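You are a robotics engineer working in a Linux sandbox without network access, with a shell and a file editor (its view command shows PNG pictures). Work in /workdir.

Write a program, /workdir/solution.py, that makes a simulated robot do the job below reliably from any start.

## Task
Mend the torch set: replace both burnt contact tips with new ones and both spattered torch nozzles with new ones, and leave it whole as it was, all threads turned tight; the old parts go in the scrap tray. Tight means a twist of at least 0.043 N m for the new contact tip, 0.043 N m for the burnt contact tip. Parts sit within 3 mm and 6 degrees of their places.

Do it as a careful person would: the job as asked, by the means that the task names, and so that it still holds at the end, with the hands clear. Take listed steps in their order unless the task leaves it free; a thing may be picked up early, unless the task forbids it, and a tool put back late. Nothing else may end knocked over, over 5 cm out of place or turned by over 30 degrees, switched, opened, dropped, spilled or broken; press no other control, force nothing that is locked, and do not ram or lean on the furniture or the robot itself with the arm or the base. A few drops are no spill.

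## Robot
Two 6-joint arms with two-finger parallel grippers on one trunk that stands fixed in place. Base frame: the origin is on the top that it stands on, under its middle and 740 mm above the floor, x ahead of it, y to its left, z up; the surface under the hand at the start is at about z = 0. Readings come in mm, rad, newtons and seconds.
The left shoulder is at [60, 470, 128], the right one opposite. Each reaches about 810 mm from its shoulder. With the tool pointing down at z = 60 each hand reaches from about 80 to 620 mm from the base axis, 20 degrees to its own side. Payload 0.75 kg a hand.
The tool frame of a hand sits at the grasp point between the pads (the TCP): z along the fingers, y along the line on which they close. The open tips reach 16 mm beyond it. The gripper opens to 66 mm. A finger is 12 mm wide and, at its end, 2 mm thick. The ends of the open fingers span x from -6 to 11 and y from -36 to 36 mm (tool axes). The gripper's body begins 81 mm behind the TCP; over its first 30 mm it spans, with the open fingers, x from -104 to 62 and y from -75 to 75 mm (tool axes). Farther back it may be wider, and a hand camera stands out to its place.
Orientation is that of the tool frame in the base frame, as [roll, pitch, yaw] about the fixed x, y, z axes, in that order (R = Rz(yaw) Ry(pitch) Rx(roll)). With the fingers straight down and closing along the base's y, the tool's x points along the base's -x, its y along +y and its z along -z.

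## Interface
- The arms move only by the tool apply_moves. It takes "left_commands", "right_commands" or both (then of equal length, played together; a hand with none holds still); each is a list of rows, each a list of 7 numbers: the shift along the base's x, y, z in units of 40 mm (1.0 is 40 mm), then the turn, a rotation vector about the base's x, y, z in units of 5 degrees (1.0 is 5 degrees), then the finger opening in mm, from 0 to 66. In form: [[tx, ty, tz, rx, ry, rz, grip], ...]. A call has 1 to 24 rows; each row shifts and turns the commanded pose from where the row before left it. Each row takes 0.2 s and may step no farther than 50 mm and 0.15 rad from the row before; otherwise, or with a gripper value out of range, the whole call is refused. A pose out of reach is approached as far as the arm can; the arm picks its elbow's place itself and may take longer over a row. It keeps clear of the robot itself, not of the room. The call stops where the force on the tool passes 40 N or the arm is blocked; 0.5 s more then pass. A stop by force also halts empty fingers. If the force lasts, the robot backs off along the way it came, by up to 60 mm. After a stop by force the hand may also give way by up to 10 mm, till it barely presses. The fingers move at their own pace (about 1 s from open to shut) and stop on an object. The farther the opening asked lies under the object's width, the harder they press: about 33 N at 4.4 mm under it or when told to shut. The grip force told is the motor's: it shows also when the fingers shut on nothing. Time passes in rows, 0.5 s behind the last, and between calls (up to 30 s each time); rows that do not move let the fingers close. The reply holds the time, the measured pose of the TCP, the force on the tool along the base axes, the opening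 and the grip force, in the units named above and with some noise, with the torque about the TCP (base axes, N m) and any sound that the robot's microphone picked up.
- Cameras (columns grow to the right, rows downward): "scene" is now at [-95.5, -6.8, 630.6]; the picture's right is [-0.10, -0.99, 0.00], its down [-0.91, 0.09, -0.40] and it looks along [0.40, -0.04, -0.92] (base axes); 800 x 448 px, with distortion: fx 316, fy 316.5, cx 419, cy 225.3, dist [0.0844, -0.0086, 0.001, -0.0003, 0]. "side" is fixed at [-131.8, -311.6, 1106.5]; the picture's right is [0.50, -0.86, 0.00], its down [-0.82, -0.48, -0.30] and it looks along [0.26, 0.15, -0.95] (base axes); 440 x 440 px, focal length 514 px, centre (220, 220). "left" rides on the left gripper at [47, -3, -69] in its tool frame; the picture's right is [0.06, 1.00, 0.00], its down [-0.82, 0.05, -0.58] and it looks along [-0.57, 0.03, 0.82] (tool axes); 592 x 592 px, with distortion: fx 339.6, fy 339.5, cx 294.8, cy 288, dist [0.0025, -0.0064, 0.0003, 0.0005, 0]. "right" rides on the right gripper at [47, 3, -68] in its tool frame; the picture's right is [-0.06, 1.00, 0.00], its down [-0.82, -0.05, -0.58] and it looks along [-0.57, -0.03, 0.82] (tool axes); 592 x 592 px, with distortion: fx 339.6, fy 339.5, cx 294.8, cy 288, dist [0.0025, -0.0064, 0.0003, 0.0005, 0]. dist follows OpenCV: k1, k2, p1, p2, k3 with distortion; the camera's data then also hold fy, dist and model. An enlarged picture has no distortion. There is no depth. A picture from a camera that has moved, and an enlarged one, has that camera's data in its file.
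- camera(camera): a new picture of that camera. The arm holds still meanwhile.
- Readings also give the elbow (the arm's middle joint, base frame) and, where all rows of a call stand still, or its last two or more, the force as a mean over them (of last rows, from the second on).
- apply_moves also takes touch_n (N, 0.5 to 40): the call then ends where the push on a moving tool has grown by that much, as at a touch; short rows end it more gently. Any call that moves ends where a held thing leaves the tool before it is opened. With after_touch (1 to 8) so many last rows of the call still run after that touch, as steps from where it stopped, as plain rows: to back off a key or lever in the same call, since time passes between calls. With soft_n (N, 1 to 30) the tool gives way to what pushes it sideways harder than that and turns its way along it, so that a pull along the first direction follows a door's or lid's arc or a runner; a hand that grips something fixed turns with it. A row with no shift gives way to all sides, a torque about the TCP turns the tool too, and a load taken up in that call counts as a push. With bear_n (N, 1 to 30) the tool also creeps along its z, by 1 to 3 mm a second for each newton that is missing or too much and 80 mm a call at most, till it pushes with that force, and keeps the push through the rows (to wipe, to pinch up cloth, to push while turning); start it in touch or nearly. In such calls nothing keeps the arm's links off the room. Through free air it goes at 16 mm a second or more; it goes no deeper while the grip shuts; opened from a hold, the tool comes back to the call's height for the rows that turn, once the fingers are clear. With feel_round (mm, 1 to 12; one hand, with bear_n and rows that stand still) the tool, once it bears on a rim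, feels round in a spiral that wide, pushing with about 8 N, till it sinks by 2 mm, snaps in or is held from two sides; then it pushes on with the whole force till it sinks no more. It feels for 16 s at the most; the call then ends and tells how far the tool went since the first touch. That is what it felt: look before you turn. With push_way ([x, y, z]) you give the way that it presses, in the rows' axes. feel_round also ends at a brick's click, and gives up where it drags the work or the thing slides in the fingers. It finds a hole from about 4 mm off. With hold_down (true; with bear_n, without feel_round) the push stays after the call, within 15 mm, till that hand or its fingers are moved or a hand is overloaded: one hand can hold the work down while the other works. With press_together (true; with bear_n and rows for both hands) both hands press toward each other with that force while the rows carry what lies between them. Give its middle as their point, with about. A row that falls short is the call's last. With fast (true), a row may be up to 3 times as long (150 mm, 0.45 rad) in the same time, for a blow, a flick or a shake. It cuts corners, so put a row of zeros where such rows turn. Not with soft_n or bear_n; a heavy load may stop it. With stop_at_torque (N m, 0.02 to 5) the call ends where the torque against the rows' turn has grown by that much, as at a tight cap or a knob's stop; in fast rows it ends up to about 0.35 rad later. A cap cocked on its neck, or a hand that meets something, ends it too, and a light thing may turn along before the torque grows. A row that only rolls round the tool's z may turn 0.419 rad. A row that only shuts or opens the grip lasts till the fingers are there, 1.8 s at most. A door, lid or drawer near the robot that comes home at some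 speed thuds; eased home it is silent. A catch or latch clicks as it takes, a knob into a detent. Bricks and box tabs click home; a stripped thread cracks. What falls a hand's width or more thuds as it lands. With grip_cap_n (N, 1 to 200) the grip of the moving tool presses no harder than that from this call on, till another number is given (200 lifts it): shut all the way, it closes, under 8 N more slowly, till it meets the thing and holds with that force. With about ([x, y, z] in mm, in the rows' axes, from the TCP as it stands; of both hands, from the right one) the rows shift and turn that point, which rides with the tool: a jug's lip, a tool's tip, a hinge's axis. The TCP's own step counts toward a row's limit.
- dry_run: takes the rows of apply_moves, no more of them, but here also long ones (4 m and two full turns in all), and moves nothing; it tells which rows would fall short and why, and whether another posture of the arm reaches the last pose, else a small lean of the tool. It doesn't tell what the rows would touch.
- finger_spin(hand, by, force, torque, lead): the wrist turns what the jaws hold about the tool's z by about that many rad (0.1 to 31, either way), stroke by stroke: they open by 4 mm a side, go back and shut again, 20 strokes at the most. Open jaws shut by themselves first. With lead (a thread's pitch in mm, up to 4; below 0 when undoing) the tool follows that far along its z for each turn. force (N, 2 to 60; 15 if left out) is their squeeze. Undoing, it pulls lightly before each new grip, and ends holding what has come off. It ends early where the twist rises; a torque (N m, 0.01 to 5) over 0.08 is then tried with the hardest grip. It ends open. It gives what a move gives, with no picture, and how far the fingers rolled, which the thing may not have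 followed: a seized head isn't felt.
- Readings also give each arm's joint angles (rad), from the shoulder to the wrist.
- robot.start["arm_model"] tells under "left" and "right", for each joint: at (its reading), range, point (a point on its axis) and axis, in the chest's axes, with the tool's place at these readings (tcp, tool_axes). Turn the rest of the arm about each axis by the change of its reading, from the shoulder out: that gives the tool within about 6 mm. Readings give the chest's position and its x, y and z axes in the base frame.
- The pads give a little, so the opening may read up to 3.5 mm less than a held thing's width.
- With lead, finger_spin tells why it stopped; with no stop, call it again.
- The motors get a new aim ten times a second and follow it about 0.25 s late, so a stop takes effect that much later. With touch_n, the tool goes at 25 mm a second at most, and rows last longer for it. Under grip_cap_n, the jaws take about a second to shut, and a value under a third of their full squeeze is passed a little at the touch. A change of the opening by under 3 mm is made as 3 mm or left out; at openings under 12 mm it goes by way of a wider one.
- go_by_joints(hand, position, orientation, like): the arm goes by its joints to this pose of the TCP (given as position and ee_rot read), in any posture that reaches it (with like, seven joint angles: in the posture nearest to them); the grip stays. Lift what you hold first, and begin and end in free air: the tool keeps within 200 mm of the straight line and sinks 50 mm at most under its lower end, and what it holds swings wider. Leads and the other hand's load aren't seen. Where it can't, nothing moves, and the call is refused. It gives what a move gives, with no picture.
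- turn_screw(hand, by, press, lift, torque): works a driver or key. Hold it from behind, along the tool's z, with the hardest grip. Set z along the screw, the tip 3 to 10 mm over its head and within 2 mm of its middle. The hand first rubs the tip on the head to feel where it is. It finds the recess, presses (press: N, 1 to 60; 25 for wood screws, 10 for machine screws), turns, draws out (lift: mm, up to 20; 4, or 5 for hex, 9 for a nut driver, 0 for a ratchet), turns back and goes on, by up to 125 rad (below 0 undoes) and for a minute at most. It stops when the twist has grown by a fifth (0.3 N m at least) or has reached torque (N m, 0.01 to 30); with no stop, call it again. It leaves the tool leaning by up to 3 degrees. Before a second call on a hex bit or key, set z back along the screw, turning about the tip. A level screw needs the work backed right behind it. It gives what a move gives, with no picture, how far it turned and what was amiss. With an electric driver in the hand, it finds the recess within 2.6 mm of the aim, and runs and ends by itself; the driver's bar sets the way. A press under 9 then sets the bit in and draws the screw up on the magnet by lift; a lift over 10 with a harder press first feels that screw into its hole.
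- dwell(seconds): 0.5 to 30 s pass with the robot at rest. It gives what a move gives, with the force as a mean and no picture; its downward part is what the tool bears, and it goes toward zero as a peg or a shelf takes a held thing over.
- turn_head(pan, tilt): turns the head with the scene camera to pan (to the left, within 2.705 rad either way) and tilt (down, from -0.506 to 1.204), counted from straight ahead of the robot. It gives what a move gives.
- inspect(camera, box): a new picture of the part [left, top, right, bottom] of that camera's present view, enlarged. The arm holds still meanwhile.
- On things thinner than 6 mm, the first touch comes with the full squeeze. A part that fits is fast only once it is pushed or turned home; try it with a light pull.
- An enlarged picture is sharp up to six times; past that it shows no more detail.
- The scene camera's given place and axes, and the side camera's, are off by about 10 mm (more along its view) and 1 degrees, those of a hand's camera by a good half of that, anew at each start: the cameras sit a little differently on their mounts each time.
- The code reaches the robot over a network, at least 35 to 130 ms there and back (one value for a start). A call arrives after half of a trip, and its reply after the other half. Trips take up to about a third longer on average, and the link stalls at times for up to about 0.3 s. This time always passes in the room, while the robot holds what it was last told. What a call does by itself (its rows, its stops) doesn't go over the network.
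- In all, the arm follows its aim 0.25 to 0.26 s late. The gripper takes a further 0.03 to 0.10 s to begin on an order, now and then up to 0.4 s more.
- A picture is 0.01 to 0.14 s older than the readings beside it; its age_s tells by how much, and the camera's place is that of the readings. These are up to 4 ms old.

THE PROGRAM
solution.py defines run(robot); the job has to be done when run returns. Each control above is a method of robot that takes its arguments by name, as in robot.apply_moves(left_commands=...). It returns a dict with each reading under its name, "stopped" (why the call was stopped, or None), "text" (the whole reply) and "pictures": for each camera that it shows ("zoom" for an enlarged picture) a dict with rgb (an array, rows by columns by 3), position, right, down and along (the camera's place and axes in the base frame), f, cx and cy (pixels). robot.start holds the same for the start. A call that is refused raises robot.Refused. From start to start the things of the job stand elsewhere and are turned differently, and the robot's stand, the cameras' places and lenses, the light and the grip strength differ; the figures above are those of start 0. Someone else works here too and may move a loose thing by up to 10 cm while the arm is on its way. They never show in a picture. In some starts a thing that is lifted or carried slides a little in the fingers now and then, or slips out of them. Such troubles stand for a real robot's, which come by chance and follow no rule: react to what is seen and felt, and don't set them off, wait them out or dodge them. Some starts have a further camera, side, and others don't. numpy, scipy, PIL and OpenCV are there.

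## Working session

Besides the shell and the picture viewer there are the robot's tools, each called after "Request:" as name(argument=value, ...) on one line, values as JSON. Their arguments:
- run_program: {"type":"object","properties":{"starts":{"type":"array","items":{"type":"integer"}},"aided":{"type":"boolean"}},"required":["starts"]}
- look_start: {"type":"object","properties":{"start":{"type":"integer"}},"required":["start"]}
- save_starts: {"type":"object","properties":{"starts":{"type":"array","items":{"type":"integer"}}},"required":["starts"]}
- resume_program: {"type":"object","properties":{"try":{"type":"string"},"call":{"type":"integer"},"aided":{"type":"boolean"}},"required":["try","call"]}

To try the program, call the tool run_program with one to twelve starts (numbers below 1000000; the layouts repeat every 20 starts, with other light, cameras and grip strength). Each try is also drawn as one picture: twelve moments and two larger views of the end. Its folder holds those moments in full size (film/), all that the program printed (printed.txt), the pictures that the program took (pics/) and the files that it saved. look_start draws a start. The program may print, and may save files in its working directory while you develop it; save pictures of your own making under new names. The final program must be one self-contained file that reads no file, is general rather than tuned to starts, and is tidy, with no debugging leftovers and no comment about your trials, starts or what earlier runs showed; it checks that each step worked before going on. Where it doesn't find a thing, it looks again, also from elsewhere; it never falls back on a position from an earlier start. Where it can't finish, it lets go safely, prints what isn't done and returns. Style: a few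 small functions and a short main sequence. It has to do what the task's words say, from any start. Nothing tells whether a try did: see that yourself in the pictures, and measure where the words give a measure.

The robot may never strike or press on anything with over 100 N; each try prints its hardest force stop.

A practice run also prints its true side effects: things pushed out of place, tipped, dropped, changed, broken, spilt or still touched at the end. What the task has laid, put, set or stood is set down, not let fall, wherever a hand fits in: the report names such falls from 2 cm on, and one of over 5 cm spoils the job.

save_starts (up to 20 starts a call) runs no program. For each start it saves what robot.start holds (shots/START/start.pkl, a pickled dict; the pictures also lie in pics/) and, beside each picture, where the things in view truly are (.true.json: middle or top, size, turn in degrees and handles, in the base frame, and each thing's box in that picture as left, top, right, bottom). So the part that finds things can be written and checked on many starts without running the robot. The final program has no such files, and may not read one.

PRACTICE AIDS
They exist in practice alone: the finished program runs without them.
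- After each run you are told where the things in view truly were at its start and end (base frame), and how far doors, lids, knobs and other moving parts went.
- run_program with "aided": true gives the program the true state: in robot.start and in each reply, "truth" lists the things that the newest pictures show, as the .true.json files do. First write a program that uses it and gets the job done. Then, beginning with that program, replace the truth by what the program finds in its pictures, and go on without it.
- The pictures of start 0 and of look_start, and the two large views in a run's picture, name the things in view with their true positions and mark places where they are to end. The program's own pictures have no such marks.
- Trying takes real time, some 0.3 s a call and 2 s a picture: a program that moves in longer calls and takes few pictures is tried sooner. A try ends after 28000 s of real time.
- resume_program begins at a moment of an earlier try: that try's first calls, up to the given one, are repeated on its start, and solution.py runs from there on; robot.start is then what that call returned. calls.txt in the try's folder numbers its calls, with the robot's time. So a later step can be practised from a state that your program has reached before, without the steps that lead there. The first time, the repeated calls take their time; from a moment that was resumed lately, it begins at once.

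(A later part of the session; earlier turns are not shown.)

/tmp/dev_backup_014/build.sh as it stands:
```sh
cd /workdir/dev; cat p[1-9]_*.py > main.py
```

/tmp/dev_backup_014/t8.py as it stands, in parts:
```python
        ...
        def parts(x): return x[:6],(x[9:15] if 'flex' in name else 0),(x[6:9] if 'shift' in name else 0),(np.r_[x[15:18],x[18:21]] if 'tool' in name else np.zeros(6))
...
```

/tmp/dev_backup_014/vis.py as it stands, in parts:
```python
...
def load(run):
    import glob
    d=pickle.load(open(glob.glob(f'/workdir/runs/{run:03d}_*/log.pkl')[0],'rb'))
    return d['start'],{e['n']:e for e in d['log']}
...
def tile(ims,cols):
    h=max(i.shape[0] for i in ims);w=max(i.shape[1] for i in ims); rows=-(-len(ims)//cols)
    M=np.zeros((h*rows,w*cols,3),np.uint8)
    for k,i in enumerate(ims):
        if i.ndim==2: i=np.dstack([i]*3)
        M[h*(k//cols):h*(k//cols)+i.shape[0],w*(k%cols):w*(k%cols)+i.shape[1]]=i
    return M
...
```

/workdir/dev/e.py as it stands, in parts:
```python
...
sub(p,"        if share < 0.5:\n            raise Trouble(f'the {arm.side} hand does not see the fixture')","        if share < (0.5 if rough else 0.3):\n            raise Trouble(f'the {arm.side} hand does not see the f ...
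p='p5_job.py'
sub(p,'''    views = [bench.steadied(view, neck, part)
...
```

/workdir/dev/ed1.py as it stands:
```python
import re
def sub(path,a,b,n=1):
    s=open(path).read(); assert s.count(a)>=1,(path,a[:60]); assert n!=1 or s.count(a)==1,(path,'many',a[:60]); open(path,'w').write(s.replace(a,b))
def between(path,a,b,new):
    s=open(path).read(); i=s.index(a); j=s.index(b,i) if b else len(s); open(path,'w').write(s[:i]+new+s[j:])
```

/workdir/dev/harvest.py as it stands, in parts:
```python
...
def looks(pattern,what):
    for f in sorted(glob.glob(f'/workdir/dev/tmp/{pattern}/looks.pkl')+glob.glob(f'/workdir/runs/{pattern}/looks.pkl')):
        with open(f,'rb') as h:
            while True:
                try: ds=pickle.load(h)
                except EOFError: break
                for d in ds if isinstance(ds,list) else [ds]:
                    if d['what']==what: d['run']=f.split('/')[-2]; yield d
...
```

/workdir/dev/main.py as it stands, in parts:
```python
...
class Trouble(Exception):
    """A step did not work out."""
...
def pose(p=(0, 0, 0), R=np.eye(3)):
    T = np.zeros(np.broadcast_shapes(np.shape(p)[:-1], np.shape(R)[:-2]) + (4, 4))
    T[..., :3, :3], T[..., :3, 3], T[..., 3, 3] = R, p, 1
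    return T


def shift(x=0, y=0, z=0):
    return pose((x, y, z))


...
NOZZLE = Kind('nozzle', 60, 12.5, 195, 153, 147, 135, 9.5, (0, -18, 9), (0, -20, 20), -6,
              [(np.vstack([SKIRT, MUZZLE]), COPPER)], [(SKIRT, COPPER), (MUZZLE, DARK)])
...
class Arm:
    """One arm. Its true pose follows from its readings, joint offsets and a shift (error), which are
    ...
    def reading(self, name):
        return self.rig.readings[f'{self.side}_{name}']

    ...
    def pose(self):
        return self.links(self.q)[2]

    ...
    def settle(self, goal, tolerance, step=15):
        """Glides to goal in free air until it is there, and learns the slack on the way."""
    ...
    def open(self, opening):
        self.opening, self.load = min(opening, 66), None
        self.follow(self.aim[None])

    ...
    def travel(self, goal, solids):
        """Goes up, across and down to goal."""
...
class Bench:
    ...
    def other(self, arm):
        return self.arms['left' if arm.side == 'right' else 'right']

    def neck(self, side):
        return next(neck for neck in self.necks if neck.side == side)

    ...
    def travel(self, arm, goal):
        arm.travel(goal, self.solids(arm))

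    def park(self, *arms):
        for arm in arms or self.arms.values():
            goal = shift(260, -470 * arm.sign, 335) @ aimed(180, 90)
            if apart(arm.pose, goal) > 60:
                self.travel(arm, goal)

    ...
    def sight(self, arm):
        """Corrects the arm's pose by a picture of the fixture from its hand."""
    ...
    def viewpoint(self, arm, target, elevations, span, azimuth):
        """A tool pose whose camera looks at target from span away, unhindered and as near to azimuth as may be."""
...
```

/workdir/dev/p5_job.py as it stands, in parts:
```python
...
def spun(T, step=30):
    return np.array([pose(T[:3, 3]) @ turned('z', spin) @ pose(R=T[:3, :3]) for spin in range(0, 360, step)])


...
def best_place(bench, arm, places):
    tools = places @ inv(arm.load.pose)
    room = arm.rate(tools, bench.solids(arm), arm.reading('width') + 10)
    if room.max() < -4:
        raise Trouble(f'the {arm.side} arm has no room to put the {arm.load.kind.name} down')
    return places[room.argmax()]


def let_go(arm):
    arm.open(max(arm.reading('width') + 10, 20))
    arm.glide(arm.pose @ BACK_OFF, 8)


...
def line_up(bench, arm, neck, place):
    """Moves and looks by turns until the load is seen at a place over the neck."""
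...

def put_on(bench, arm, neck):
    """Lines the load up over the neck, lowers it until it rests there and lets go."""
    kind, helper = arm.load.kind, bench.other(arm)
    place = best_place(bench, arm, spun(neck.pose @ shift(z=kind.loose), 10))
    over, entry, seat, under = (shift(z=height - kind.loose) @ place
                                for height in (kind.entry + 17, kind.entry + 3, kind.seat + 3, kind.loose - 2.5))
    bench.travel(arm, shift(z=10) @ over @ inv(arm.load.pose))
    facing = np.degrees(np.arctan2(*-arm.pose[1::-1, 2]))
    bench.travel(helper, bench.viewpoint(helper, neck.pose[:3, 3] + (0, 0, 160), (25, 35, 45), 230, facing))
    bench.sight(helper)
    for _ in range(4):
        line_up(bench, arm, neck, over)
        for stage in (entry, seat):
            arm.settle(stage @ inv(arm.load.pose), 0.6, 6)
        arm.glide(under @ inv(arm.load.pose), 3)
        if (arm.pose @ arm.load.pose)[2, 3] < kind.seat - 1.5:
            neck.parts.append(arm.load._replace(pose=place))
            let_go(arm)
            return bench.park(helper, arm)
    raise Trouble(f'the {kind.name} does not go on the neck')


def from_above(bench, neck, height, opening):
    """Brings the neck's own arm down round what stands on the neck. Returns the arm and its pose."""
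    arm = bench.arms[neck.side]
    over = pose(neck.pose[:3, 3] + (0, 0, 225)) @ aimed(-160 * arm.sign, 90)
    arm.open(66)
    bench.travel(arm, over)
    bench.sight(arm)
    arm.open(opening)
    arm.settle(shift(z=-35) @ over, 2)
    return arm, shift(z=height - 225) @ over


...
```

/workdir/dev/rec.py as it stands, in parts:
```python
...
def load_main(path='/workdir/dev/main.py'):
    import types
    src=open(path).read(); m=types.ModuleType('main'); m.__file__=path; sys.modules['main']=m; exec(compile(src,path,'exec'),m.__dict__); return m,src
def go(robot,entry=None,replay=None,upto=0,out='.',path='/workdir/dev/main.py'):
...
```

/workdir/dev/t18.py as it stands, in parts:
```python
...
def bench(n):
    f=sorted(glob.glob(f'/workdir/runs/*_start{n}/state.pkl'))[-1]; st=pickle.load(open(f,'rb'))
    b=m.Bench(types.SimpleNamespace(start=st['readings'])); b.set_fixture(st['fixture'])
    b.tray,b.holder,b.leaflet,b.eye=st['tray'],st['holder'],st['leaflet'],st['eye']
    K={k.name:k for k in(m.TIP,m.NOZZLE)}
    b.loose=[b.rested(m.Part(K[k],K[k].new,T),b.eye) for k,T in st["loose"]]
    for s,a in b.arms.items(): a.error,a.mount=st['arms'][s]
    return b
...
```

View /workdir/dev/m.png

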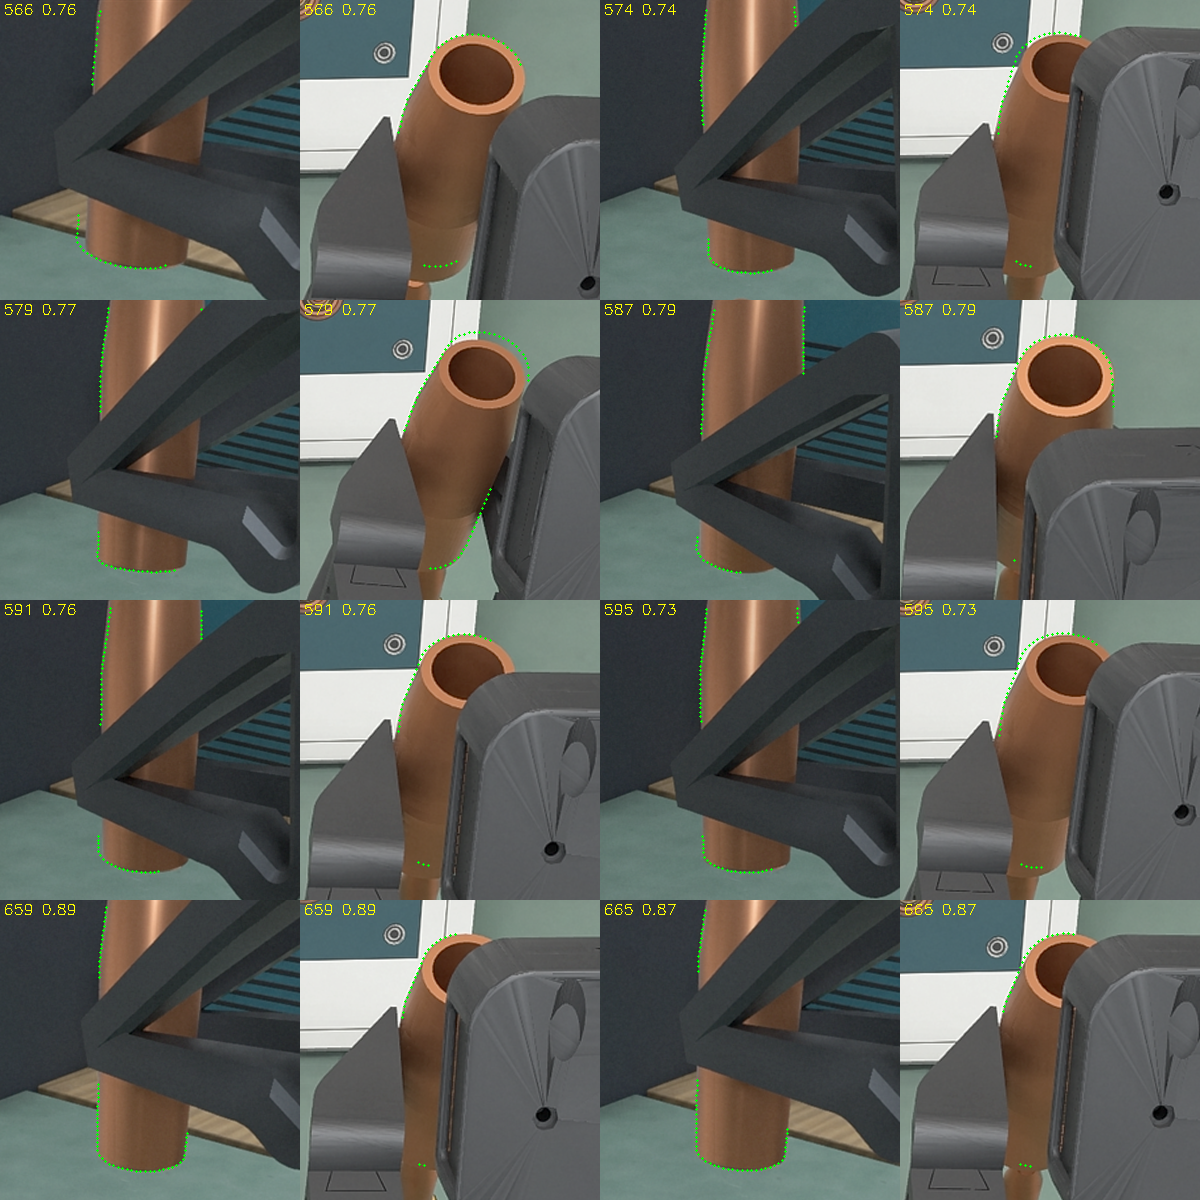

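```bash
cd /workdir/dev; cat > t47.py <<'E'
from harvest import *
import sys
m,_=rec.load_main()
np.set_printoptions(precision=1,suppress=True,linewidth=200)
for d in looks(sys.argv[1],'watch'):
    if d['res'] is None or not d['truth']: continue
    name='new torch nozzle' if d['part'][0]=='nozzle' else 'new contact tip'
    T=d['res']; c=[t for t in d['truth'] if t['name']==name and t['centre'][2]>160]
    if not c: continue
    x0,y0=eval(sys.argv[2]); neck=min([(x0,y0),(x0,y0+150)],key=lambda p:abs(p[1]-d['neck'][1,3]))
    print(d['n'],name[4:],'est',T[:3,3]-d['neck'][:3,3],np.degrees(T[:2,2]),'true',np.array(c[0]['centre'])-(*neck,0),c[0].get('tilt'),'cam',d['views'][0][1][:3,3])
E
python t47.py 020_start63 '(197,-85)'; grep -n "locate" -A8 ../runs/020_start63/log.txt | head -12 | cut -c1-160;  grep "learn left" ../runs/020_start63/log.txt | cut -c1-160
```

```text
307 contact tip est [ -0.3   0.3 172.9] [-3.3  1.8] true [  0.   0. 172.] 4 cam [101.6  46.6 325.2]
311 contact tip est [  0.8  -0.3 173.7] [ 0.2 -0.4] true [  1.   0. 172.] 0 cam [101.6  46.4 325.5]
408 contact tip est [ -0.3   0.2 174.8] [2.3 1.3] true [  0.   0. 174.] 3 cam [285.  214.1 321.8]
412 contact tip est [  0.3  -0.2 174.3] [ 0. -0.] true [  0.   0. 174.] 0 cam [285.  214.1 321.9]
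512 torch nozzle est [ -1.6  -0.3 211.9] [2.1 1.1] true [ -3.   0. 211.] 2 cam [101.6 103.7 257.6]
517 torch nozzle est [  0.1  -0.3 211.7] [0.2 0.2] true [ -1.   1. 211.] 1 cam [101.5 103.8 257.6]
533 torch nozzle est [  0.2  -0.2 212.9] [0.8 1.5] true [ -1.   1. 212.] 1 cam [101.4 103.8 258.3]
543 torch nozzle est [  0.4  -0.9 211.2] [-0.4  2.8] true [ -1.   0. 211.] 1 cam [101.4 103.8 258.5]
548 torch nozzle est [ -0.7   0.8 211.8] [ 1.5 -2.3] true [ -2.   2. 211.] 4 cam [101.4 103.9 258.7]
552 torch nozzle est [  0.3  -0.3 211.5] [-0.6  1. ] true [ -1.   1. 211.] 2 cam [101.4 103.9 258.7]
566 torch nozzle est [ -4.4  -0.8 222.1] [-5.2 -1. ] true [ -6.   0. 221.] 4 cam [101.6 104.  258.9]
574 torch nozzle est [ -0.3   1.3 210.9] [2.1 3.8] true [ -2.   3. 211.] 7 cam [101.5 103.9 258.9]
579 torch nozzle est [ -1.    1.1 213.2] [ 5.4 -8.4] true [ -2.   2. 212.] 8 cam [101.5 103.9 259. ]
587 torch nozzle est [  0.2  -0.5 210.9] [-4.  3.] true [ -1.   0. 210.] 2 cam [101.6 104.  259. ]
591 torch nozzle est [  0.7  -0.4 211.5] [-2.2  2.6] true [ -1.   1. 211.] 3 cam [101.5 103.9 259. ]
595 torch nozzle est [  0.3  -0.8 211.6] [0.9 2.4] true [ -1.   1. 211.] 6 cam [101.5 103.9 259. ]
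659 torch nozzle est [ -2.4  -0.5 211.3] [0.3 1.5] true [ -3.   0. 211.] 1 cam [102.3 101.2 255.6]
665 torch nozzle est [  0.3   0.1 212.6] [-0.8  1.2] true [ -1.   1. 213.] 2 cam [102.  100.9 255.9]
683 torch nozzle est [  0.3  -0.3 225.1] [-0.3  0.9] true [ -1.   0. 228.] 3 cam [101.6 101.  256.3]
687 torch nozzle est [  0.    0.5 215. ] [ 1.1 -1.5] true [ -1.   1. 215.] 4 cam [101.6 101.  256.3]
695 torch nozzle est [  0.1   0.2 212.6] [ 0.5 -0.6] true [ -1.   1. 212.] 2 cam [101.6 101.2 256.4]
711 torch nozzle est [ -0.7   0.3 211.8] [ 0.4 -0.4] true [ -1.   1. 211.] 2 cam [101.8 101.6 256.2]
722 torch nozzle est [  0.    0.1 212.8] [-0.2  0.3] true [ -1.   0. 212.] 1 cam [101.8 101.7 256.2]
784 torch nozzle est [ -1.2   0.6 208.1] [0.2 0.1] true [ -1.   1. 208.] 0 cam [241.7 126.2 256.7]
787 torch nozzle est [ -0.2   0.3 211.7] [-0.2 -0.4] true [  0.   0. 211.] 1 cam [241.7 126.3 256.6]
852 torch nozzle est [ -1.5   0.2 212. ] [-0.5  0.4] true [ -2.   0. 211.] 0 cam [ 273.1 -103.8  292.4]
2:0 t0   > locate 
3-0 t0    > travel right [ 260. -470.  335.] z [-0.  0. -1.] q [-0.  -0.5  1.6  0.   2.  -0. ]
4-3 t5     glide r [ 260. -470.  335.] miss [-1.2 -0.   0.8] 0.3 dq [-1. -6.  1.  1. -0. -2.] F [-0.2, 0.2, 0.6]
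5-6 t6    fit 0.45 [-14.1   0.4  -9.9   0.8   3.2   0.3] at [209.3 -11.3  -9.9]
6-6 t6    fit 0.84 [  3.5  -0.5 -10.4  -0.8   0.7   0.3] at [198.7 -11.4 -10.4]
7-6 t6   > survey 
8-7 t6    fit 0.78 [-0.1  2.6 -0.  -0.   0.   1.2] at [129.4 268.7  -0. ]
9-7 t6    fit 1.00 [ 0.5 -1.7 -0.   0.  -0.   0.6] at [ 161.7 -262.8   -0. ]
10-9 t6    fit 0.68 [ 1.2 -1.  -0.7 -3.2  5.7  0. ] at [92.6 19.4 11.5]
18 t15    learn left err [  9.4  -0.7  -0.2 -13.2  -4.9  -9.9] [5.8 7.2 0.1] res [0.0]
22 t21    learn left err [ 11.1   0.2  -0.3 -12.6  -5.7  -7.1] [5.1 7.  1. ] res [0.6, 0.0]
26 t25    learn left err [  9.5  -0.4  -0.2 -11.5  -6.9  -6.1] [5.3 8.  0.9] res [0.8, 0.9, 0.1]
51 t67   learn left err [  9.9  -0.2   0.6 -14.3  -6.2  -3.1] [5.9 7.3 0.5] res [0.2, 0.4, 1.1, 0.1]
90 t126   learn left err [  8.7  -1.4   0.5 -14.7  -4.   -6.4] [ 6.7  7.2 -0.1] res [0.2, 0.4, 0.9, 0.2, 0.1]
168 t258   learn left err [  9.3   1.6  -0.2 -13.1  -5.7  -6.7] [5.4 7.4 1.1] res [0.4, 1.3, 0.6, 0.6, 0.2]
210 t318    learn left err [ 10.    0.   -1.  -12.9  -5.4  -8.4] [5.3 7.3 0.4] res [0.8, 0.5, 0.6, 0.7, 0.1]
242 t380   learn left err [ 11.3   0.9  -0.5 -12.6  -4.5  -6.5] [4.5 7.  0.8] res [0.4, 0.7, 0.5, 0.3, 0.1]
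304 t468    learn left err [ 10.1   9.5 -10.  -12.    0.5  -9.3] [5.  8.8 4. ] res [2.9, 1.9, 2.2, 2.5, 1.2]
401 t626    learn left err [ 12.3   7.4  -6.3 -12.   -2.8  -4.5] [3.7 7.9 3.5] res [1.4, 1.5, 1.8, 2.3, 0.7]
438 t678    learn left err [ 10.8   3.6  -6.1 -12.5  -2.5  -7.9] [4.9 7.8 0.5] res [0.3, 0.7, 3.6, 2.5, 0.4]
508 t795    learn left err [  6.1   4.9  -5.1 -12.1  -3.4 -10. ] [ 6.4 10.4  2.9] res [2.6, 3.1, 1.9, 2.7, 1.7]
654 t994    learn left err [ 11.    2.3  -4.3 -13.6  -3.7  -7.6] [4.7 8.  0.7] res [3.8, 2.3, 0.8, 4.0, 0.3]
781 t1176    learn left err [  9.4   0.7  -2.9 -11.9  -4.4  -9. ] [ 5.4  7.7 -0. ] res [3.2, 0.4, 4.4, 0.2, 0.8]
874 t1323    learn left err [  9.8   3.   -5.2 -12.8  -4.   -8.6] [5.2 8.3 0.5] res [0.5, 4.1, 0.3, 1.4, 0.4]
```

```bash
cd /workdir/dev; cat > t48.py <<'E'
import glob,re,sys,collections
c=collections.Counter()
for f in sorted(sum((glob.glob(f'/workdir/runs/{p}_start*') for p in sys.argv[1:]),[])):
    kind=None; cur=None; out=[]
    for l in open(f+'/log.txt'):
        if '> renew' in l: kind='N' if 'nozzle' in l else 'T'
        if '> put_on' in l: cur=[kind,0,0]; out.append(cur)
        if '> line_up' in l: cur[1]+=1
        if ' watch ' in l: cur[2]+=1
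    for k,a,b in out: c[k,a]+=1; c[k,'w',min(b,7)]+=1
    if any(a>1 for k,a,b in out): print(f[-11:],out)
print(sorted(c.items(),key=str))
E
python t48.py 017 018 020; grep -n "feel_round" -r old/*.py *.py | head
```

```text
017_start43 [['T', 1, 2], ['T', 2, 7], ['T', 1, 7], ['T', 1, 2], ['T', 1, 6], ['T', 1, 2]]
017_start44 [['T', 2, 3], ['T', 2, 3], ['N', 2, 4], ['N', 2, 4]]
017_start45 [['T', 2, 4], ['T', 1, 5], ['T', 1, 2], ['T', 2, 3], ['N', 2, 4], ['N', 2, 5]]
017_start48 [['T', 2, 3], ['T', 3, 6], ['N', 2, 4], ['N', 3, 7]]
017_start49 [['T', 2, 5], ['T', 1, 7], ['N', 2, 5], ['N', 2, 7]]
017_start50 [['T', 1, 6], ['T', 0, 0], ['T', 2, 3], ['T', 2, 3], ['N', 2, 5], ['N', 2, 4]]
017_start54 [['T', 2, 5], ['T', 2, 3], ['N', 2, 4], ['N', 2, 4]]
017_start55 [['T', 2, 5], ['T', 1, 4], ['T', 1, 5], ['T', 1, 2], ['T', 1, 6], ['T', 1, 3]]
017_start56 [['T', 1, 7], ['T', 2, 4], ['T', 2, 3], ['N', 2, 6], ['N', 2, 5]]
017_start57 [['T', 2, 6], ['T', 0, 0], ['T', 2, 5], ['N', 2, 4], ['N', 2, 5]]
017_start58 [['T', 2, 3], ['T', 1, 2], ['T', 1, 2], ['T', 1, 2], ['T', 1, 2], ['T', 2, 3], ['N', 2, 4], ['N', 2, 4]]
017_start59 [['T', 0, 0], ['T', 2, 6], ['T', 3, 8], ['N', 2, 4], ['N', 2, 4]]
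018_start66 [['T', 1, 2], ['T', 2, 3], ['N', 1, 2], ['N', 1, 2]]
018_start73 [['T', 1, 2], ['T', 2, 2], ['N', 1, 2], ['N', 0, 0]]
020_start63 [['T', 1, 2], ['T', 1, 2], ['N', 4, 12], ['N', 4, 7], ['N', 1, 2], ['N', 1, 1]]
020_start71 [['T', 1, 1], ['T', 1, 2], ['N', 1, 2], ['N', 2, 3]]
020_start73 [['T', 1, 1], ['T', 1, 2], ['N', 1, 2], ['N', 2, 2]]
[(('N', 'w', 0), 4), (('N', 'w', 1), 12), (('N', 'w', 2), 31), (('N', 'w', 3), 1), (('N', 'w', 4), 12), (('N', 'w', 5), 5), (('N', 'w', 6), 1), (('N', 'w', 7), 4), (('N', 0), 4), (('N', 1), 42), (('N', 2), 21), (('N', 3), 1), (('N', 4), 2), (('T', 'w', 0), 4), (('T', 'w', 1), 9), (('T', 'w', 2), 45), (('T', 'w', 3), 12), (('T', 'w', 4), 3), (('T', 'w', 5), 6), (('T', 'w', 6), 6), (('T', 'w', 7), 5), (('T', 0), 4), (('T', 1), 63), (('T', 2), 21), (('T', 3), 2)]
```

```bash
cd /workdir/dev; awk '$1>=508 && $1<=530' ../runs/020_start63/log.txt | cut -c1-160; sed -n '516,522p' ../runs/020_start63/calls.txt; for s in 71 73; do grep -n "> line_up" ../runs/020_start$s/log.txt | tail -1; done;  awk '$1>=608 && $1<=628' ../runs/020_start71/log.txt | cut -c1-140
```

```text
508 t795    fit 0.89 [-1.6  1.2  4.   0.2  0.  -0. ] at [130.7  51.6 201.7]
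508 t795    learn left err [  6.1   4.9  -5.1 -12.1  -3.4 -10. ] [ 6.4 10.4  2.9] res [2.6, 3.1, 1.9, 2.7, 1.7]
508 t795    > line_up 
509 t797     glide r [200.3 -77.2 217.2] miss [-0.1  0.6 -0.7] 0.3 dq [ 0.  1.  0.  1. -4. -3.] F [-0.4, 1.4, -0.1]
510 t798     glide r [200.3 -77.2 217.2] miss [ 0.2 -0.2 -0.4] 0.3 dq [-1.  2. -1.  1.  2.  5.] F [0.7, -0.3, -1.2]
511 t798     fit 0.87 [ 1.2  0.4 -0.6 -0.   0.  -0. ] at [205.5 -77.2   0.2]
512 t798     fit 0.86 [-0.1  1.8  0.4  2.1  1.3 -0. ] at [205.3 -77.5 211.9]
512 t798     watch [ -1.6  -0.3 211.9] lean [2.1 1.1]
513 t800     glide r [202.  -77.2 216.7] miss [ 0.5  0.5 -1.3] 0.2 dq [-2.  3.  0.  0. -3. -1.] F [-0.4, 0.8, -1.7]
514 t801     glide r [202.  -77.2 216.7] miss [ 0.3 -0.2  1. ] 0.3 dq [-1. -5.  2. -1. -4.  2.] F [0.5, 0.8, -0.7]
515 t802     glide r [202.  -77.2 216.7] miss [-0.1 -0.3 -0.2] 0.2 dq [-0. -1.  0.  3. -1. -3.] F [0.6, 0.1, -1.3]
516 t802     fit 0.87 [ 1.3  0.2 -0.4 -0.   0.  -0. ] at [205.7 -77.5   0.3]
517 t802     fit 0.77 [ 0.1 -0.2 -0.1  0.   0.   0. ] at [207.  -77.5 211.7]
517 t802     watch [  0.1  -0.3 211.7] lean [0.2 0.2]
518 t804    glide r [201.8 -77.3 202.8] miss [ 0.2 -0.8 -0.5] 0.3 dq [-1. -1.  2.  3.  1. -4.] F [-0.3, -1.0, -2.0]
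519 t806    glide r [201.8 -77.3 202.8] miss [0.  0.4 1. ] 0.2 dq [-1. -0. -5.  2.  2. -1.] F [0.0, -1.0, -0.7]
520 t807    glide r [201.8 -77.3 202.8] miss [0.1 0.5 0.9] 0.2 dq [-1.  1. -6.  2.  3. -2.] F [0.4, -0.1, -1.8]
521 t808    glide r [201.8 -77.3 202.8] miss [0.2 0.5 0.5] 0.2 dq [-1. -2. -0. -0. -3. -1.] F [0.7, 1.5, -1.4]
522 t810    glide r [201.8 -77.3 202.8] miss [0.2 0.4 0.4] 0.2 dq [-1. -2.  0. -0. -3. -1.] F [0.3, 1.7, -0.7]
523 t813    glide r [201.8 -77.3 160.8] miss [-0.1 -0.1 -2.1] 0.3 dq [ 0.  8. -1.  1.  4.  4.] F [0.5, 0.9, -0.4]
524 t814    glide r [201.8 -77.3 160.8] miss [ 0.4 -1.  -2.1] 0.3 dq [-1.  4.  4.  0.  0.  3.] F [0.5, 0.9, -0.8]
525 t815    glide r [201.8 -77.3 160.8] miss [-0.1 -0.4 -1.2] 0.2 dq [0. 3. 0. 2. 1. 0.] F [0.6, -0.6, -2.1]
526 t817    glide r [201.8 -77.3 160.8] miss [-0.  -0.4  0.8] 0.3 dq [-0. -3. -0.  2.  0.  1.] F [0.3, 0.2, -1.1]
527 t818    glide r [201.8 -77.3 160.8] miss [-0.5 -0.4  0.5] 0.1 dq [ 1. -2. -0.  2.  2.  0.] F [-0.2, -0.5, -1.6]
528 t819    glide r [201.8 -77.3 160.8] miss [ 0.1  0.3 -0.5] 0.1 dq [-0.  2. -0. -1. -0. -0.] F [0.1, 1.0, -1.2]
529 t821    glide r [201.8 -77.3 149.3] miss [0.8 1.  9.2] 0.9 dq [ -0. -15.  -3. -14.   7. -11.] F [-0.7, -1.2, 6.4]
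529 t821    > line_up 
530 t824     glide r [201.8 -77.3 216.8] miss [ 0.  -1.1  0.7] 0.3 dq [ 0. -6.  3.  3. -1.  1.] F [-0.9, 0.6, -0.8]
516 802.5 s inspect
517 802.6 s inspect
518 804.5 s apply_moves
519 805.8 s apply_moves
520 807.2 s apply_moves
521 808.5 s apply_moves
522 809.9 s apply_moves
647:622 t975    > line_up 
641:613 t988    > line_up 
608 t955     fit 0.93 [ 1.4  0.4 -0.2 -0.5  0.1  0. ] at [188.8  71.9 210.9]
608 t955     watch [ -0.9   0.6 210.9] lean [-0.3 -0.1]
609 t957     glide r [185.8  66.4 217.4] miss [-0.5  0.7 -0.1] 0.1 dq [ 1.  1. -3.  2. -1. -3.] F [-0.7, 0.4, -0.7]
610 t958     glide r [185.8  66.4 217.4] miss [-0.5  0.3 -0.6] 0.2 dq [ 0. -0.  1. -1. -4.  1.] F [0.1, -0.9, -1.9]
611 t960     glide r [185.8  66.4 217.4] miss [-0.4  0.7  0.3] 0.4 dq [-0. -0.  2. -8. -4.  6.] F [-0.3, 0.5, -0.6]
612 t961     glide r [185.8  66.4 217.4] miss [ 0.5 -0.9 -0.3] 0.3 dq [ 0. -1.  1.  3.  3.  0.] F [-0.3, -1.6, -1.6]
613 t963     glide r [185.8  66.4 217.4] miss [-0.6  0.6  0.3] 0.4 dq [ 1.  0. -2. -0. -2.  5.] F [-0.1, 0.2, -1.3]
614 t964     glide r [185.8  66.4 217.4] miss [-0.4 -0.4 -1.2] 0.3 dq [-0. -2.  5. -1. -5.  3.] F [0.6, -0.7, -1.7]
615 t964     fit 0.85 [ 0.7 -0.8  0.  -0.   0.  -0. ] at [188.8  71.4   0.3]
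616 t964     fit 0.95 [-0.2 -0.   0.2 -0.4  0.2 -0. ] at [189.4  70.9 210.9]
616 t964     watch [ -0.3  -0.5 210.9] lean [-0.2 -0. ]
617 t966    glide r [185.7  66.5 203.2] miss [-0.5 -0.5 -4.2] 0.4 dq [ 1.  4.  5. -1.  0.  4.] F [-1.2, -0.5, -0.8]
618 t968    glide r [185.7  66.5 203.2] miss [-0.3 -0.4  0. ] 0.2 dq [ 0. -2.  4. -4. -1.  7.] F [-0.3, 0.2, -2.3]
619 t971    glide r [185.7  66.5 161.2] miss [0.1 0.1 1.5] 0.5 dq [ 2.  1. -5.  4.  8.  0.] F [-0.3, 1.6, -0.9]
620 t972    glide r [185.7  66.5 161.2] miss [-0.8 -0.1 -0.2] 0.1 dq [ 2.  0. -0.  3.  1.  0.] F [-0.5, -0.6, -1.0]
621 t973    glide r [185.7  66.5 161.2] miss [-0.3 -0.1  0.5] 0.2 dq [ 0. -2.  1. -1. -1.  3.] F [0.1, -0.9, -1.2]
622 t975    glide r [185.7  66.5 149.7] miss [0.7 0.9 8.5] 0.8 dq [ -1. -11.  -6.  -2.   3.  -7.] F [-0.7, -3.0, 2.1]
622 t975    > line_up 
623 t978     glide r [185.7  66.5 217.2] miss [-0.3  1.4 -0.4] 0.3 dq [-0.  3. -1. -8. -4.  5.] F [-1.5, -0.5, -2.1]
624 t979     glide r [185.7  66.5 217.2] miss [-0.2  1.1 -0.7] 0.3 dq [-0.  3. -2. -3. -3. -1.] F [-0.6, 1.6, -1.0]
625 t981     glide r [185.7  66.5 217.2] miss [ 0.3 -0.2 -1. ] 0.3 dq [-0.  2. -2.  7.  2. -4.] F [-0.9, 0.1, -1.3]
626 t982     glide r [185.7  66.5 217.2] miss [0.3 0.4 0. ] 0.2 dq [-2. -0. -0. -1. -4.  2.] F [-1.1, 2.0, -0.8]
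627 t982     fit 0.83 [ 0.5 -1.  -0.1 -0.   0.  -0. ] at [188.8  71.1   0.6]
628 t982     fit 0.94 [ 0.   0.2 -0.2  0.6  0.2  0. ] at [189.9  71.7 211.8]
628 t982     watch [  0.1   0.3 211.8] lean [0.5 0.5]
```

```bash
cd /workdir/dev; python - <<'E'
from ed1 import sub, between
sub('p5_job.py','''        if (arm.pose @ arm.load.pose)[2, 3] < kind.seat - 1.5:
''','''        if (arm.pose @ arm.load.pose)[2, 3] > kind.seat - 1.5:
            arm.follow(np.tile(arm.aim, (2, 1)), bear_n=8, feel_round=4, push_way=[0, 0, -1])
        if (arm.pose @ arm.load.pose)[2, 3] < kind.seat - 1.5:
''')
E
sh build.sh
cat > ../solution.py <<'E'
import sys; sys.path.insert(0,'/workdir/dev')
import rec
def entry(m,R):
    f=m.Arm.follow
    def follow(a,aims,**o):
        if 'feel_round' in o:
            p=a.pose; c=R.n; r=f(a,aims,**o); print('FEEL',(a.pose-p)[:3,3],r,(a.pose@a.load.pose)[2,3]); return r
        return f(a,aims,**o)
    m.Arm.follow=follow
    ph=m.push_home
    def push(*a):
        ph(*a); raise rec.Done
    m.push_home=push
    m.run(R)
def run(robot): rec.go(robot,entry,'/workdir/runs/020_start63',529)
E
```

```text
(no output)
```

Request:
resume_program(try="020_start63", call=529, aided=true)

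```text
start 63: the program ran to its end; ended at 908 s after 27 calls; force stops 0; side effects: none; picture: runs/021_start63/film.png
truly, at the start (base frame, mm): new contact tip middle [293.0, -127.0, 5.0], turned 169.0 degrees; new torch nozzle middle [83.0, 12.0, 13.0], turned -6.0 degrees; new contact tip middle [94.0, -122.0, 5.0], turned 21.0 degrees; new torch nozzle middle [237.0, -277.0, 13.0], turned 10.0 degrees; burnt contact tip middle [197.0, 65.0, 149.0], turned -90.0 degrees; burnt contact tip middle [197.0, -85.0, 149.0], turned -90.0 degrees; spattered torch nozzle middle [197.0, 65.0, 135.0], turned -90.0 degrees; spattered torch nozzle middle [197.0, -85.0, 135.0], turned -90.0 degrees; scrap tray top [116.0, 259.0, 4.0], turned -79.0 degrees; torch neck leaflet middle [438.0, 83.0, 133.0], turned -90.0 degrees; scrap tray middle [116.0, 259.0, 15.0], turned -79.0 degrees
truly, at the end (base frame, mm): new contact tip middle [197.0, 65.0, 149.0], turned -115.0 degrees; new torch nozzle middle [83.0, 12.0, 13.0], turned -6.0 degrees; new contact tip middle [197.0, -85.0, 149.0], turned -76.0 degrees; new torch nozzle middle [197.0, -85.0, 135.0], turned -146.0 degrees; burnt contact tip middle [176.0, 225.0, 20.0], turned 69.0 degrees; burnt contact tip middle [132.0, 215.0, 20.0], turned -50.0 degrees; spattered torch nozzle middle [87.0, 206.0, 34.0], turned -122.0 degrees; spattered torch nozzle middle [166.0, 268.0, 34.0], turned -148.0 degrees; scrap tray top [117.0, 258.0, 4.0], turned -79.0 degrees; torch neck leaflet middle [438.0, 83.0, 133.0], turned -90.0 degrees; scrap tray middle [117.0, 258.0, 15.0], turned -79.0 degrees; tripod work light middle [149.0, 906.0, -40.0], turned 90.0 degrees
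FEEL [  1.   -3.2 -12.6] stopped in row 2 (right hand): it sank and bears again, or is held from two sides; the commanded pose is now the measured one 141.08585475146512
```

```bash
cd /workdir/dev; awk '$1>=528 && $1<=560' ../runs/021_start63/log.txt | cut -c1-160 | head -12; python - <<'E'
from ed1 import sub, between
between('p5_job.py','def put_on(','def from_above','''def sink(arm, place):
    """Lowers the load from over a neck to its place there and tells whether it got there.
    A nozzle that catches on a shoulder of the neck feels its way past."""
    def tool_at(height):
        return shift(z=height - kind.loose) @ place @ inv(arm.load.pose)

    def under(height):
        return (arm.pose @ arm.load.pose)[2, 3] < height
    kind = arm.load.kind
    arm.settle(tool_at(kind.entry + 3), 0.6, 6)
    arm.glide(tool_at(kind.seat + 3), 6)
    if under(kind.seat + 9):
        arm.settle(tool_at(kind.seat + 3), 0.6, 6)
        arm.glide(tool_at(kind.loose - 2.5), 3)
    for _ in range(2):
        if kind is NOZZLE and not under(kind.seat - 1.5):
            arm.follow(np.tile(arm.aim, (2, 1)), bear_n=8, feel_round=4, push_way=[0, 0, -1])
    return under(kind.seat - 1.5)


def put_on(bench, arm, neck):
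    """Lines the load up over the neck, lowers it until it rests there and lets go."""
    kind, helper = arm.load.kind, bench.other(arm)
    place = best_place(bench, arm, spun(neck.pose @ shift(z=kind.loose), 10))
    over = shift(z=kind.entry + 17 - kind.loose) @ place
    bench.travel(arm, shift(z=10) @ over @ inv(arm.load.pose))
    facing = np.degrees(np.arctan2(*-arm.pose[1::-1, 2]))
    bench.travel(helper, bench.viewpoint(helper, neck.pose[:3, 3] + (0, 0, 160), (25, 35, 45), 230, facing))
    bench.sight(helper)
    for _ in range(4):
        line_up(bench, arm, neck, over)
        if sink(arm, place):
            neck.parts.append(arm.load._replace(pose=place))
            let_go(arm)
            return bench.park(helper, arm)
    raise Trouble(f'the {kind.name} does not go on the neck')


''')
E
sh build.sh
cat > ../solution.py <<'E'
import sys; sys.path.insert(0,'/workdir/dev')
import rec,numpy as np
def entry(m,R):
    g=m.Arm.glide
    def glide(a,*x,**k):
        r=g(a,*x,**k)
        if R.n==555:
            for _ in range(2):
                if (a.pose@a.load.pose)[2,3]>151.5:
                    p=a.pose; t=R.t; r=a.follow(np.tile(a.aim,(2,1)),bear_n=8,feel_round=4,push_way=[0,0,-1]); print('FEEL',R.t-t,(a.pose-p)[:3,3],r,(a.pose@a.load.pose)[2,3],a.reading('contact_force'))
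            m.let_go(a); print([t for t in R.camera(camera='scene')['truth'] if t['name']=='new torch nozzle'])
            raise rec.Done
        return r
    m.Arm.glide=glide
    m.run(R)
def run(robot): rec.go(robot,entry,'/workdir/runs/020_start63',555,path='/workdir/runs/020_start63/main_copy.py')
E
```

```text
528 t819    glide r [201.8 -77.3 160.8] miss [ 0.1  0.3 -0.5] 0.1 dq [-0.  2. -0. -1. -0. -0.] F [0.1, 1.0, -1.2]
529 t821    glide r [201.8 -77.3 149.3] miss [0.8 1.  9.2] 0.9 dq [ -0. -15.  -3. -14.   7. -11.] F [-0.7, -1.2, 6.4]
530 t860    STOP stopped in row 2 (right hand): it sank and bears again, or is held from two sides; the commanded pose is now the measured one
533 t864    glide r [159.5 -79.4 155.6] miss [ 0.5 -0.8  0.8] 0.3 dq [-1. -1.  0.  1.  4. -2.] F [0.8, -0.7, 0.6]
533 t864    > travel left [260. 470. 335.] z [-0.  0. -1.] q [-0.1 -0.5  1.7  0.   1.9 -0. ]
534 t866     glide l [129.1  57.6 287.9] miss [ 0.1 -1.3 -2.7] 0.2 dq [ 1.  8.  1.  7. -0. -9.] F [-0.3, -0.3, -0.9]
538 t876     glide l [260. 470. 335.] miss [-0.4 -0.6 -0.8] 0.2 dq [-2.  0.  3. -1.  1. -4.] F [0.9, 0.3, -1.2]
538 t876    > travel right [ 260. -470.  335.] z [-0.  0. -1.] q [-0.  -0.5  1.7  0.   2.  -0.1]
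539 t878     glide r [159.7 -79.7 243.1] miss [ 0.8 -2.2  2.4] 0.5 dq [  1. -10.  10.  -6.  -0.   4.] F [0.5, -1.5, -0.2]
542 t884     glide r [ 260. -470.  335.] miss [-1.  -0.5  0.5] 0.4 dq [-2.  1. -2. -1.  7.  2.] F [0.2, -0.8, 0.2]
542 t884   > push_home 
543 t885    > travel right [206.9 -77.2 225. ] z [-0. -0. -1.] q [1.2 0.2 1.4 0.  1.6 0.9]
```

Request:
resume_program(try="020_start63", call=555, aided=true)

```text
start 63: the program ran to its end; ended at 914 s after 7 calls; force stops 0; side effects: none; picture: runs/022_start63/film.png
truly, at the start (base frame, mm): new contact tip middle [293.0, -127.0, 5.0], turned 169.0 degrees; new torch nozzle middle [83.0, 12.0, 13.0], turned -6.0 degrees; new contact tip middle [94.0, -122.0, 5.0], turned 21.0 degrees; new torch nozzle middle [237.0, -277.0, 13.0], turned 10.0 degrees; burnt contact tip middle [197.0, 65.0, 149.0], turned -90.0 degrees; burnt contact tip middle [197.0, -85.0, 149.0], turned -90.0 degrees; spattered torch nozzle middle [197.0, 65.0, 135.0], turned -90.0 degrees; spattered torch nozzle middle [197.0, -85.0, 135.0], turned -90.0 degrees; scrap tray top [116.0, 259.0, 4.0], turned -79.0 degrees; torch neck leaflet middle [438.0, 83.0, 133.0], turned -90.0 degrees; scrap tray middle [116.0, 259.0, 15.0], turned -79.0 degrees
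truly, at the end (base frame, mm): new contact tip middle [197.0, 65.0, 149.0], turned -115.0 degrees; new torch nozzle middle [83.0, 12.0, 13.0], turned -6.0 degrees; new torch nozzle middle [197.0, -87.0, 148.0], turned -150.0 degrees; burnt contact tip middle [176.0, 225.0, 20.0], turned 69.0 degrees; burnt contact tip middle [132.0, 215.0, 20.0], turned -50.0 degrees; spattered torch nozzle middle [87.0, 206.0, 34.0], turned -122.0 degrees; spattered torch nozzle middle [166.0, 268.0, 34.0], turned -148.0 degrees; scrap tray top [117.0, 258.0, 4.0], turned -79.0 degrees; scrap tray middle [117.0, 258.0, 15.0], turned -79.0 degrees; torch neck leaflet middle [438.0, 83.0, 133.0], turned -90.0 degrees
FEEL 38.69999999999993 [  0.   -6.3 -17.7] stopped in row 2 (right hand): it sank and bears again, or is held from two sides; the commanded pose is now the measured one 154.2943844178862 [0.8, 0.8, -1.5]
FEEL 18.300000000000068 [ 2.1  0.9 -1.9] None 152.46161318071697 [-0.2, -0.4, 0.2]
[{'name': 'new torch nozzle', 'centre': [83.0, 12.0, 13.0], 'size': [25.0, 25.0, 60.0], 'yaw': -6.0, 'tilt': 90, 'foot_top_z': [0.0, 26.0]}, {'name': 'new torch nozzle', 'centre': [197.0, -87.0, 148.0], 'size': [25.0, 25.0, 60.0], 'yaw': -150.0, 'tilt': 5, 'foot_top_z': [117.0, 180.0]}]
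```

```bash
cd /workdir/dev; awk '$1>=555 && $1<=800' ../runs/020_start94/log.txt | grep -v "glide\| fit \|travel\|roll\|learn" | cut -c1-190
```

```text
556 t745   > tighten 
568 t763    shut w 8.4 f 23.6 p [156.5  11.6 165.8]
576 t777    shut w 8.8 f 22.3 p [156.2  10.8 166.3]
583 t790    shut w 8.8 f 23.2 p [156.4  11.8 166.2]
589 t802    shut w 8.8 f 22.6 p [156.4  11.7 166.6]
590 t806    STOP stopped in row 13 (left hand): the torque grew by the amount asked; the commanded pose is now the measured one
596 t814    shut w 8.8 f 23.0 p [156.4  11.3 166.9]
597 t815    STOP stopped in row 2 (left hand): the torque grew by the amount asked; the commanded pose is now the measured one
606 t828   check left contact tip new 149.0
606 t828  > renew right nozzle
606 t828   > survey 
615 t828   survey tray [161.2 269.1  -0. ] holder [ 105.7 -321.3   -0. ] leaflet [330.3  18.7   0. ] n[190.4 -81.1  23.9][0.5 0.9 0. ]
616 t828   > search 
616 t828   plan room 3.2 left [190.4 -81.1  23.9] toolz [-0.1 -0.2 -1. ] w 25.0 o 40 skew 15 cost 0.7
616 t828   plan room 3.8 right [190.4 -81.1  23.9] toolz [-0.1 -0.2 -1. ] w 25.0 o 40 skew 15 cost 0.7
616 t828   > pick 
621 t842    > grab 
628 t852     shut w 24.0 f 32.9 p [194.8 -77.5  30.1]
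629 t854   > put_on 
638 t873    > line_up 
641 t875     watch [  0.3  -0.2 208.1] lean [-0.5  0.1]
645 t878     watch [ -0.1  -0.2 211.6] lean [-0.3  0.2]
663 t914   > push_home 
672 t927    shut w 24.0 f 33.3 p [ 155.9 -138.4  154.5]
673 t932    TEXT heard: snap
681 t943   check right nozzle new 135.3
681 t943  > renew left nozzle
681 t943   > survey 
690 t943   survey tray [161.2 268.6  -0. ] holder [ 105.8 -322.    -0. ] leaflet [331.9  16.8   0. ] 
691 t943   > search 
713 t961   plan none
720 t961   plan none
727 t961   plan none
735 t961   plan none
735 t961   TROUBLE renew no hand fits in at the nozzle
735 t961  > renew left nozzle
735 t961   > free_hands 
736 t973   > survey 
745 t973   survey tray [161.1 269.4  -0. ] holder [ 105.7 -321.4   -0. ] leaflet [330.4  18.8   0. ] 
746 t973   check left nozzle new False
746 t973   > survey 
755 t973   survey tray [161.2 269.4  -0. ] holder [ 105.7 -321.4   -0. ] leaflet [331.9  17.5   0. ] 
756 t973   > search 
789 t1024   plan none
790 t1024   plan room 4.2 right [  91.6 -318.9   26.5] toolz [-0. -0. -1.] w 25.0 o 35 skew 0 cost 0.0
790 t1024   > pick 
795 t1032    > grab 
799 t1038     shut w 23.6 f 32.9 p [  94.3 -318.3   33.6]
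800 t1040   > put_on 
```

```bash
cd /workdir/dev; awk '$1>=681 && $1<=790' ../runs/020_start94/log.txt | grep " fit \|travel" | cut -c1-130 | awk 'NR<=52 || NR>150' | awk '{ if ($3=="fit" && $4<0.5) next; print}'; python show.py 020_start94 683 684 685 686 687 688 689 690 706 707 708 709
```

```text
681 t943   fit 0.96 [ 0.2 -0.1 -1.7  0.1  0.4  0. ] at [ 155.4 -138.5  135.3]
682 t943    fit 0.70 [ 2.5  4.3 -0.  -0.   0.  -0.7] at [161.2 268.6  -0. ]
682 t943    fit 0.77 [ 0.8 -2.  -0.   0.  -0.   0. ] at [ 105.8 -322.    -0. ]
691 t943   fit 0.57 [ 0.7 -0.   0.1  0.  -0.   0. ] at [156.5  10.9  -0.1]
764 t973    > travel right [ 238.8 -256.2  202.2] z [ 0.   0.7 -0.7] q [ 0.4 -0.5  2.4  0.8  1.1  1.7]
769 t988    fit 0.53 [  8.5  -4.3 -12.5  -0.1 -33.5   0. ] at [58.9 31.3  8.2]
769 t988    > travel right [ 260. -470.  335.] z [-0.  0. -1.] q [ 0.  -0.5  1.7 -0.   2.   0. ]
772 t994    > travel left [223.7 -15.8 244.3] z [ 0.1 -0.  -1. ] q [-1.3  0.5  0.7  0.1  1.8  2.4]
777 t1003    > travel left [260. 470. 335.] z [-0.  0. -1.] q [ 0.  -0.5  1.7 -0.   1.9  0. ]
781 t1012    > travel right [  85.6 -296.   202.2] z [-0.2  0.7 -0.7] q [ 0.6 -1.   2.6  0.7  1.4  1.7]
786 t1018    fit 0.99 [-0.3  0.5  4.4  1.2 -4.2 -0. ] at [  91.6 -318.9   27. ]
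786 t1018    fit 0.59 [ 0.2  1.2 -3.8 -4.6 -5.1  0. ] at [  91.1 -319.3   27.7]
786 t1018    > travel right [ 260. -470.  335.] z [-0.  0. -1.] q [ 0.  -0.5  1.7 -0.   2.   0. ]
renew: no hand fits in at the nozzle
```

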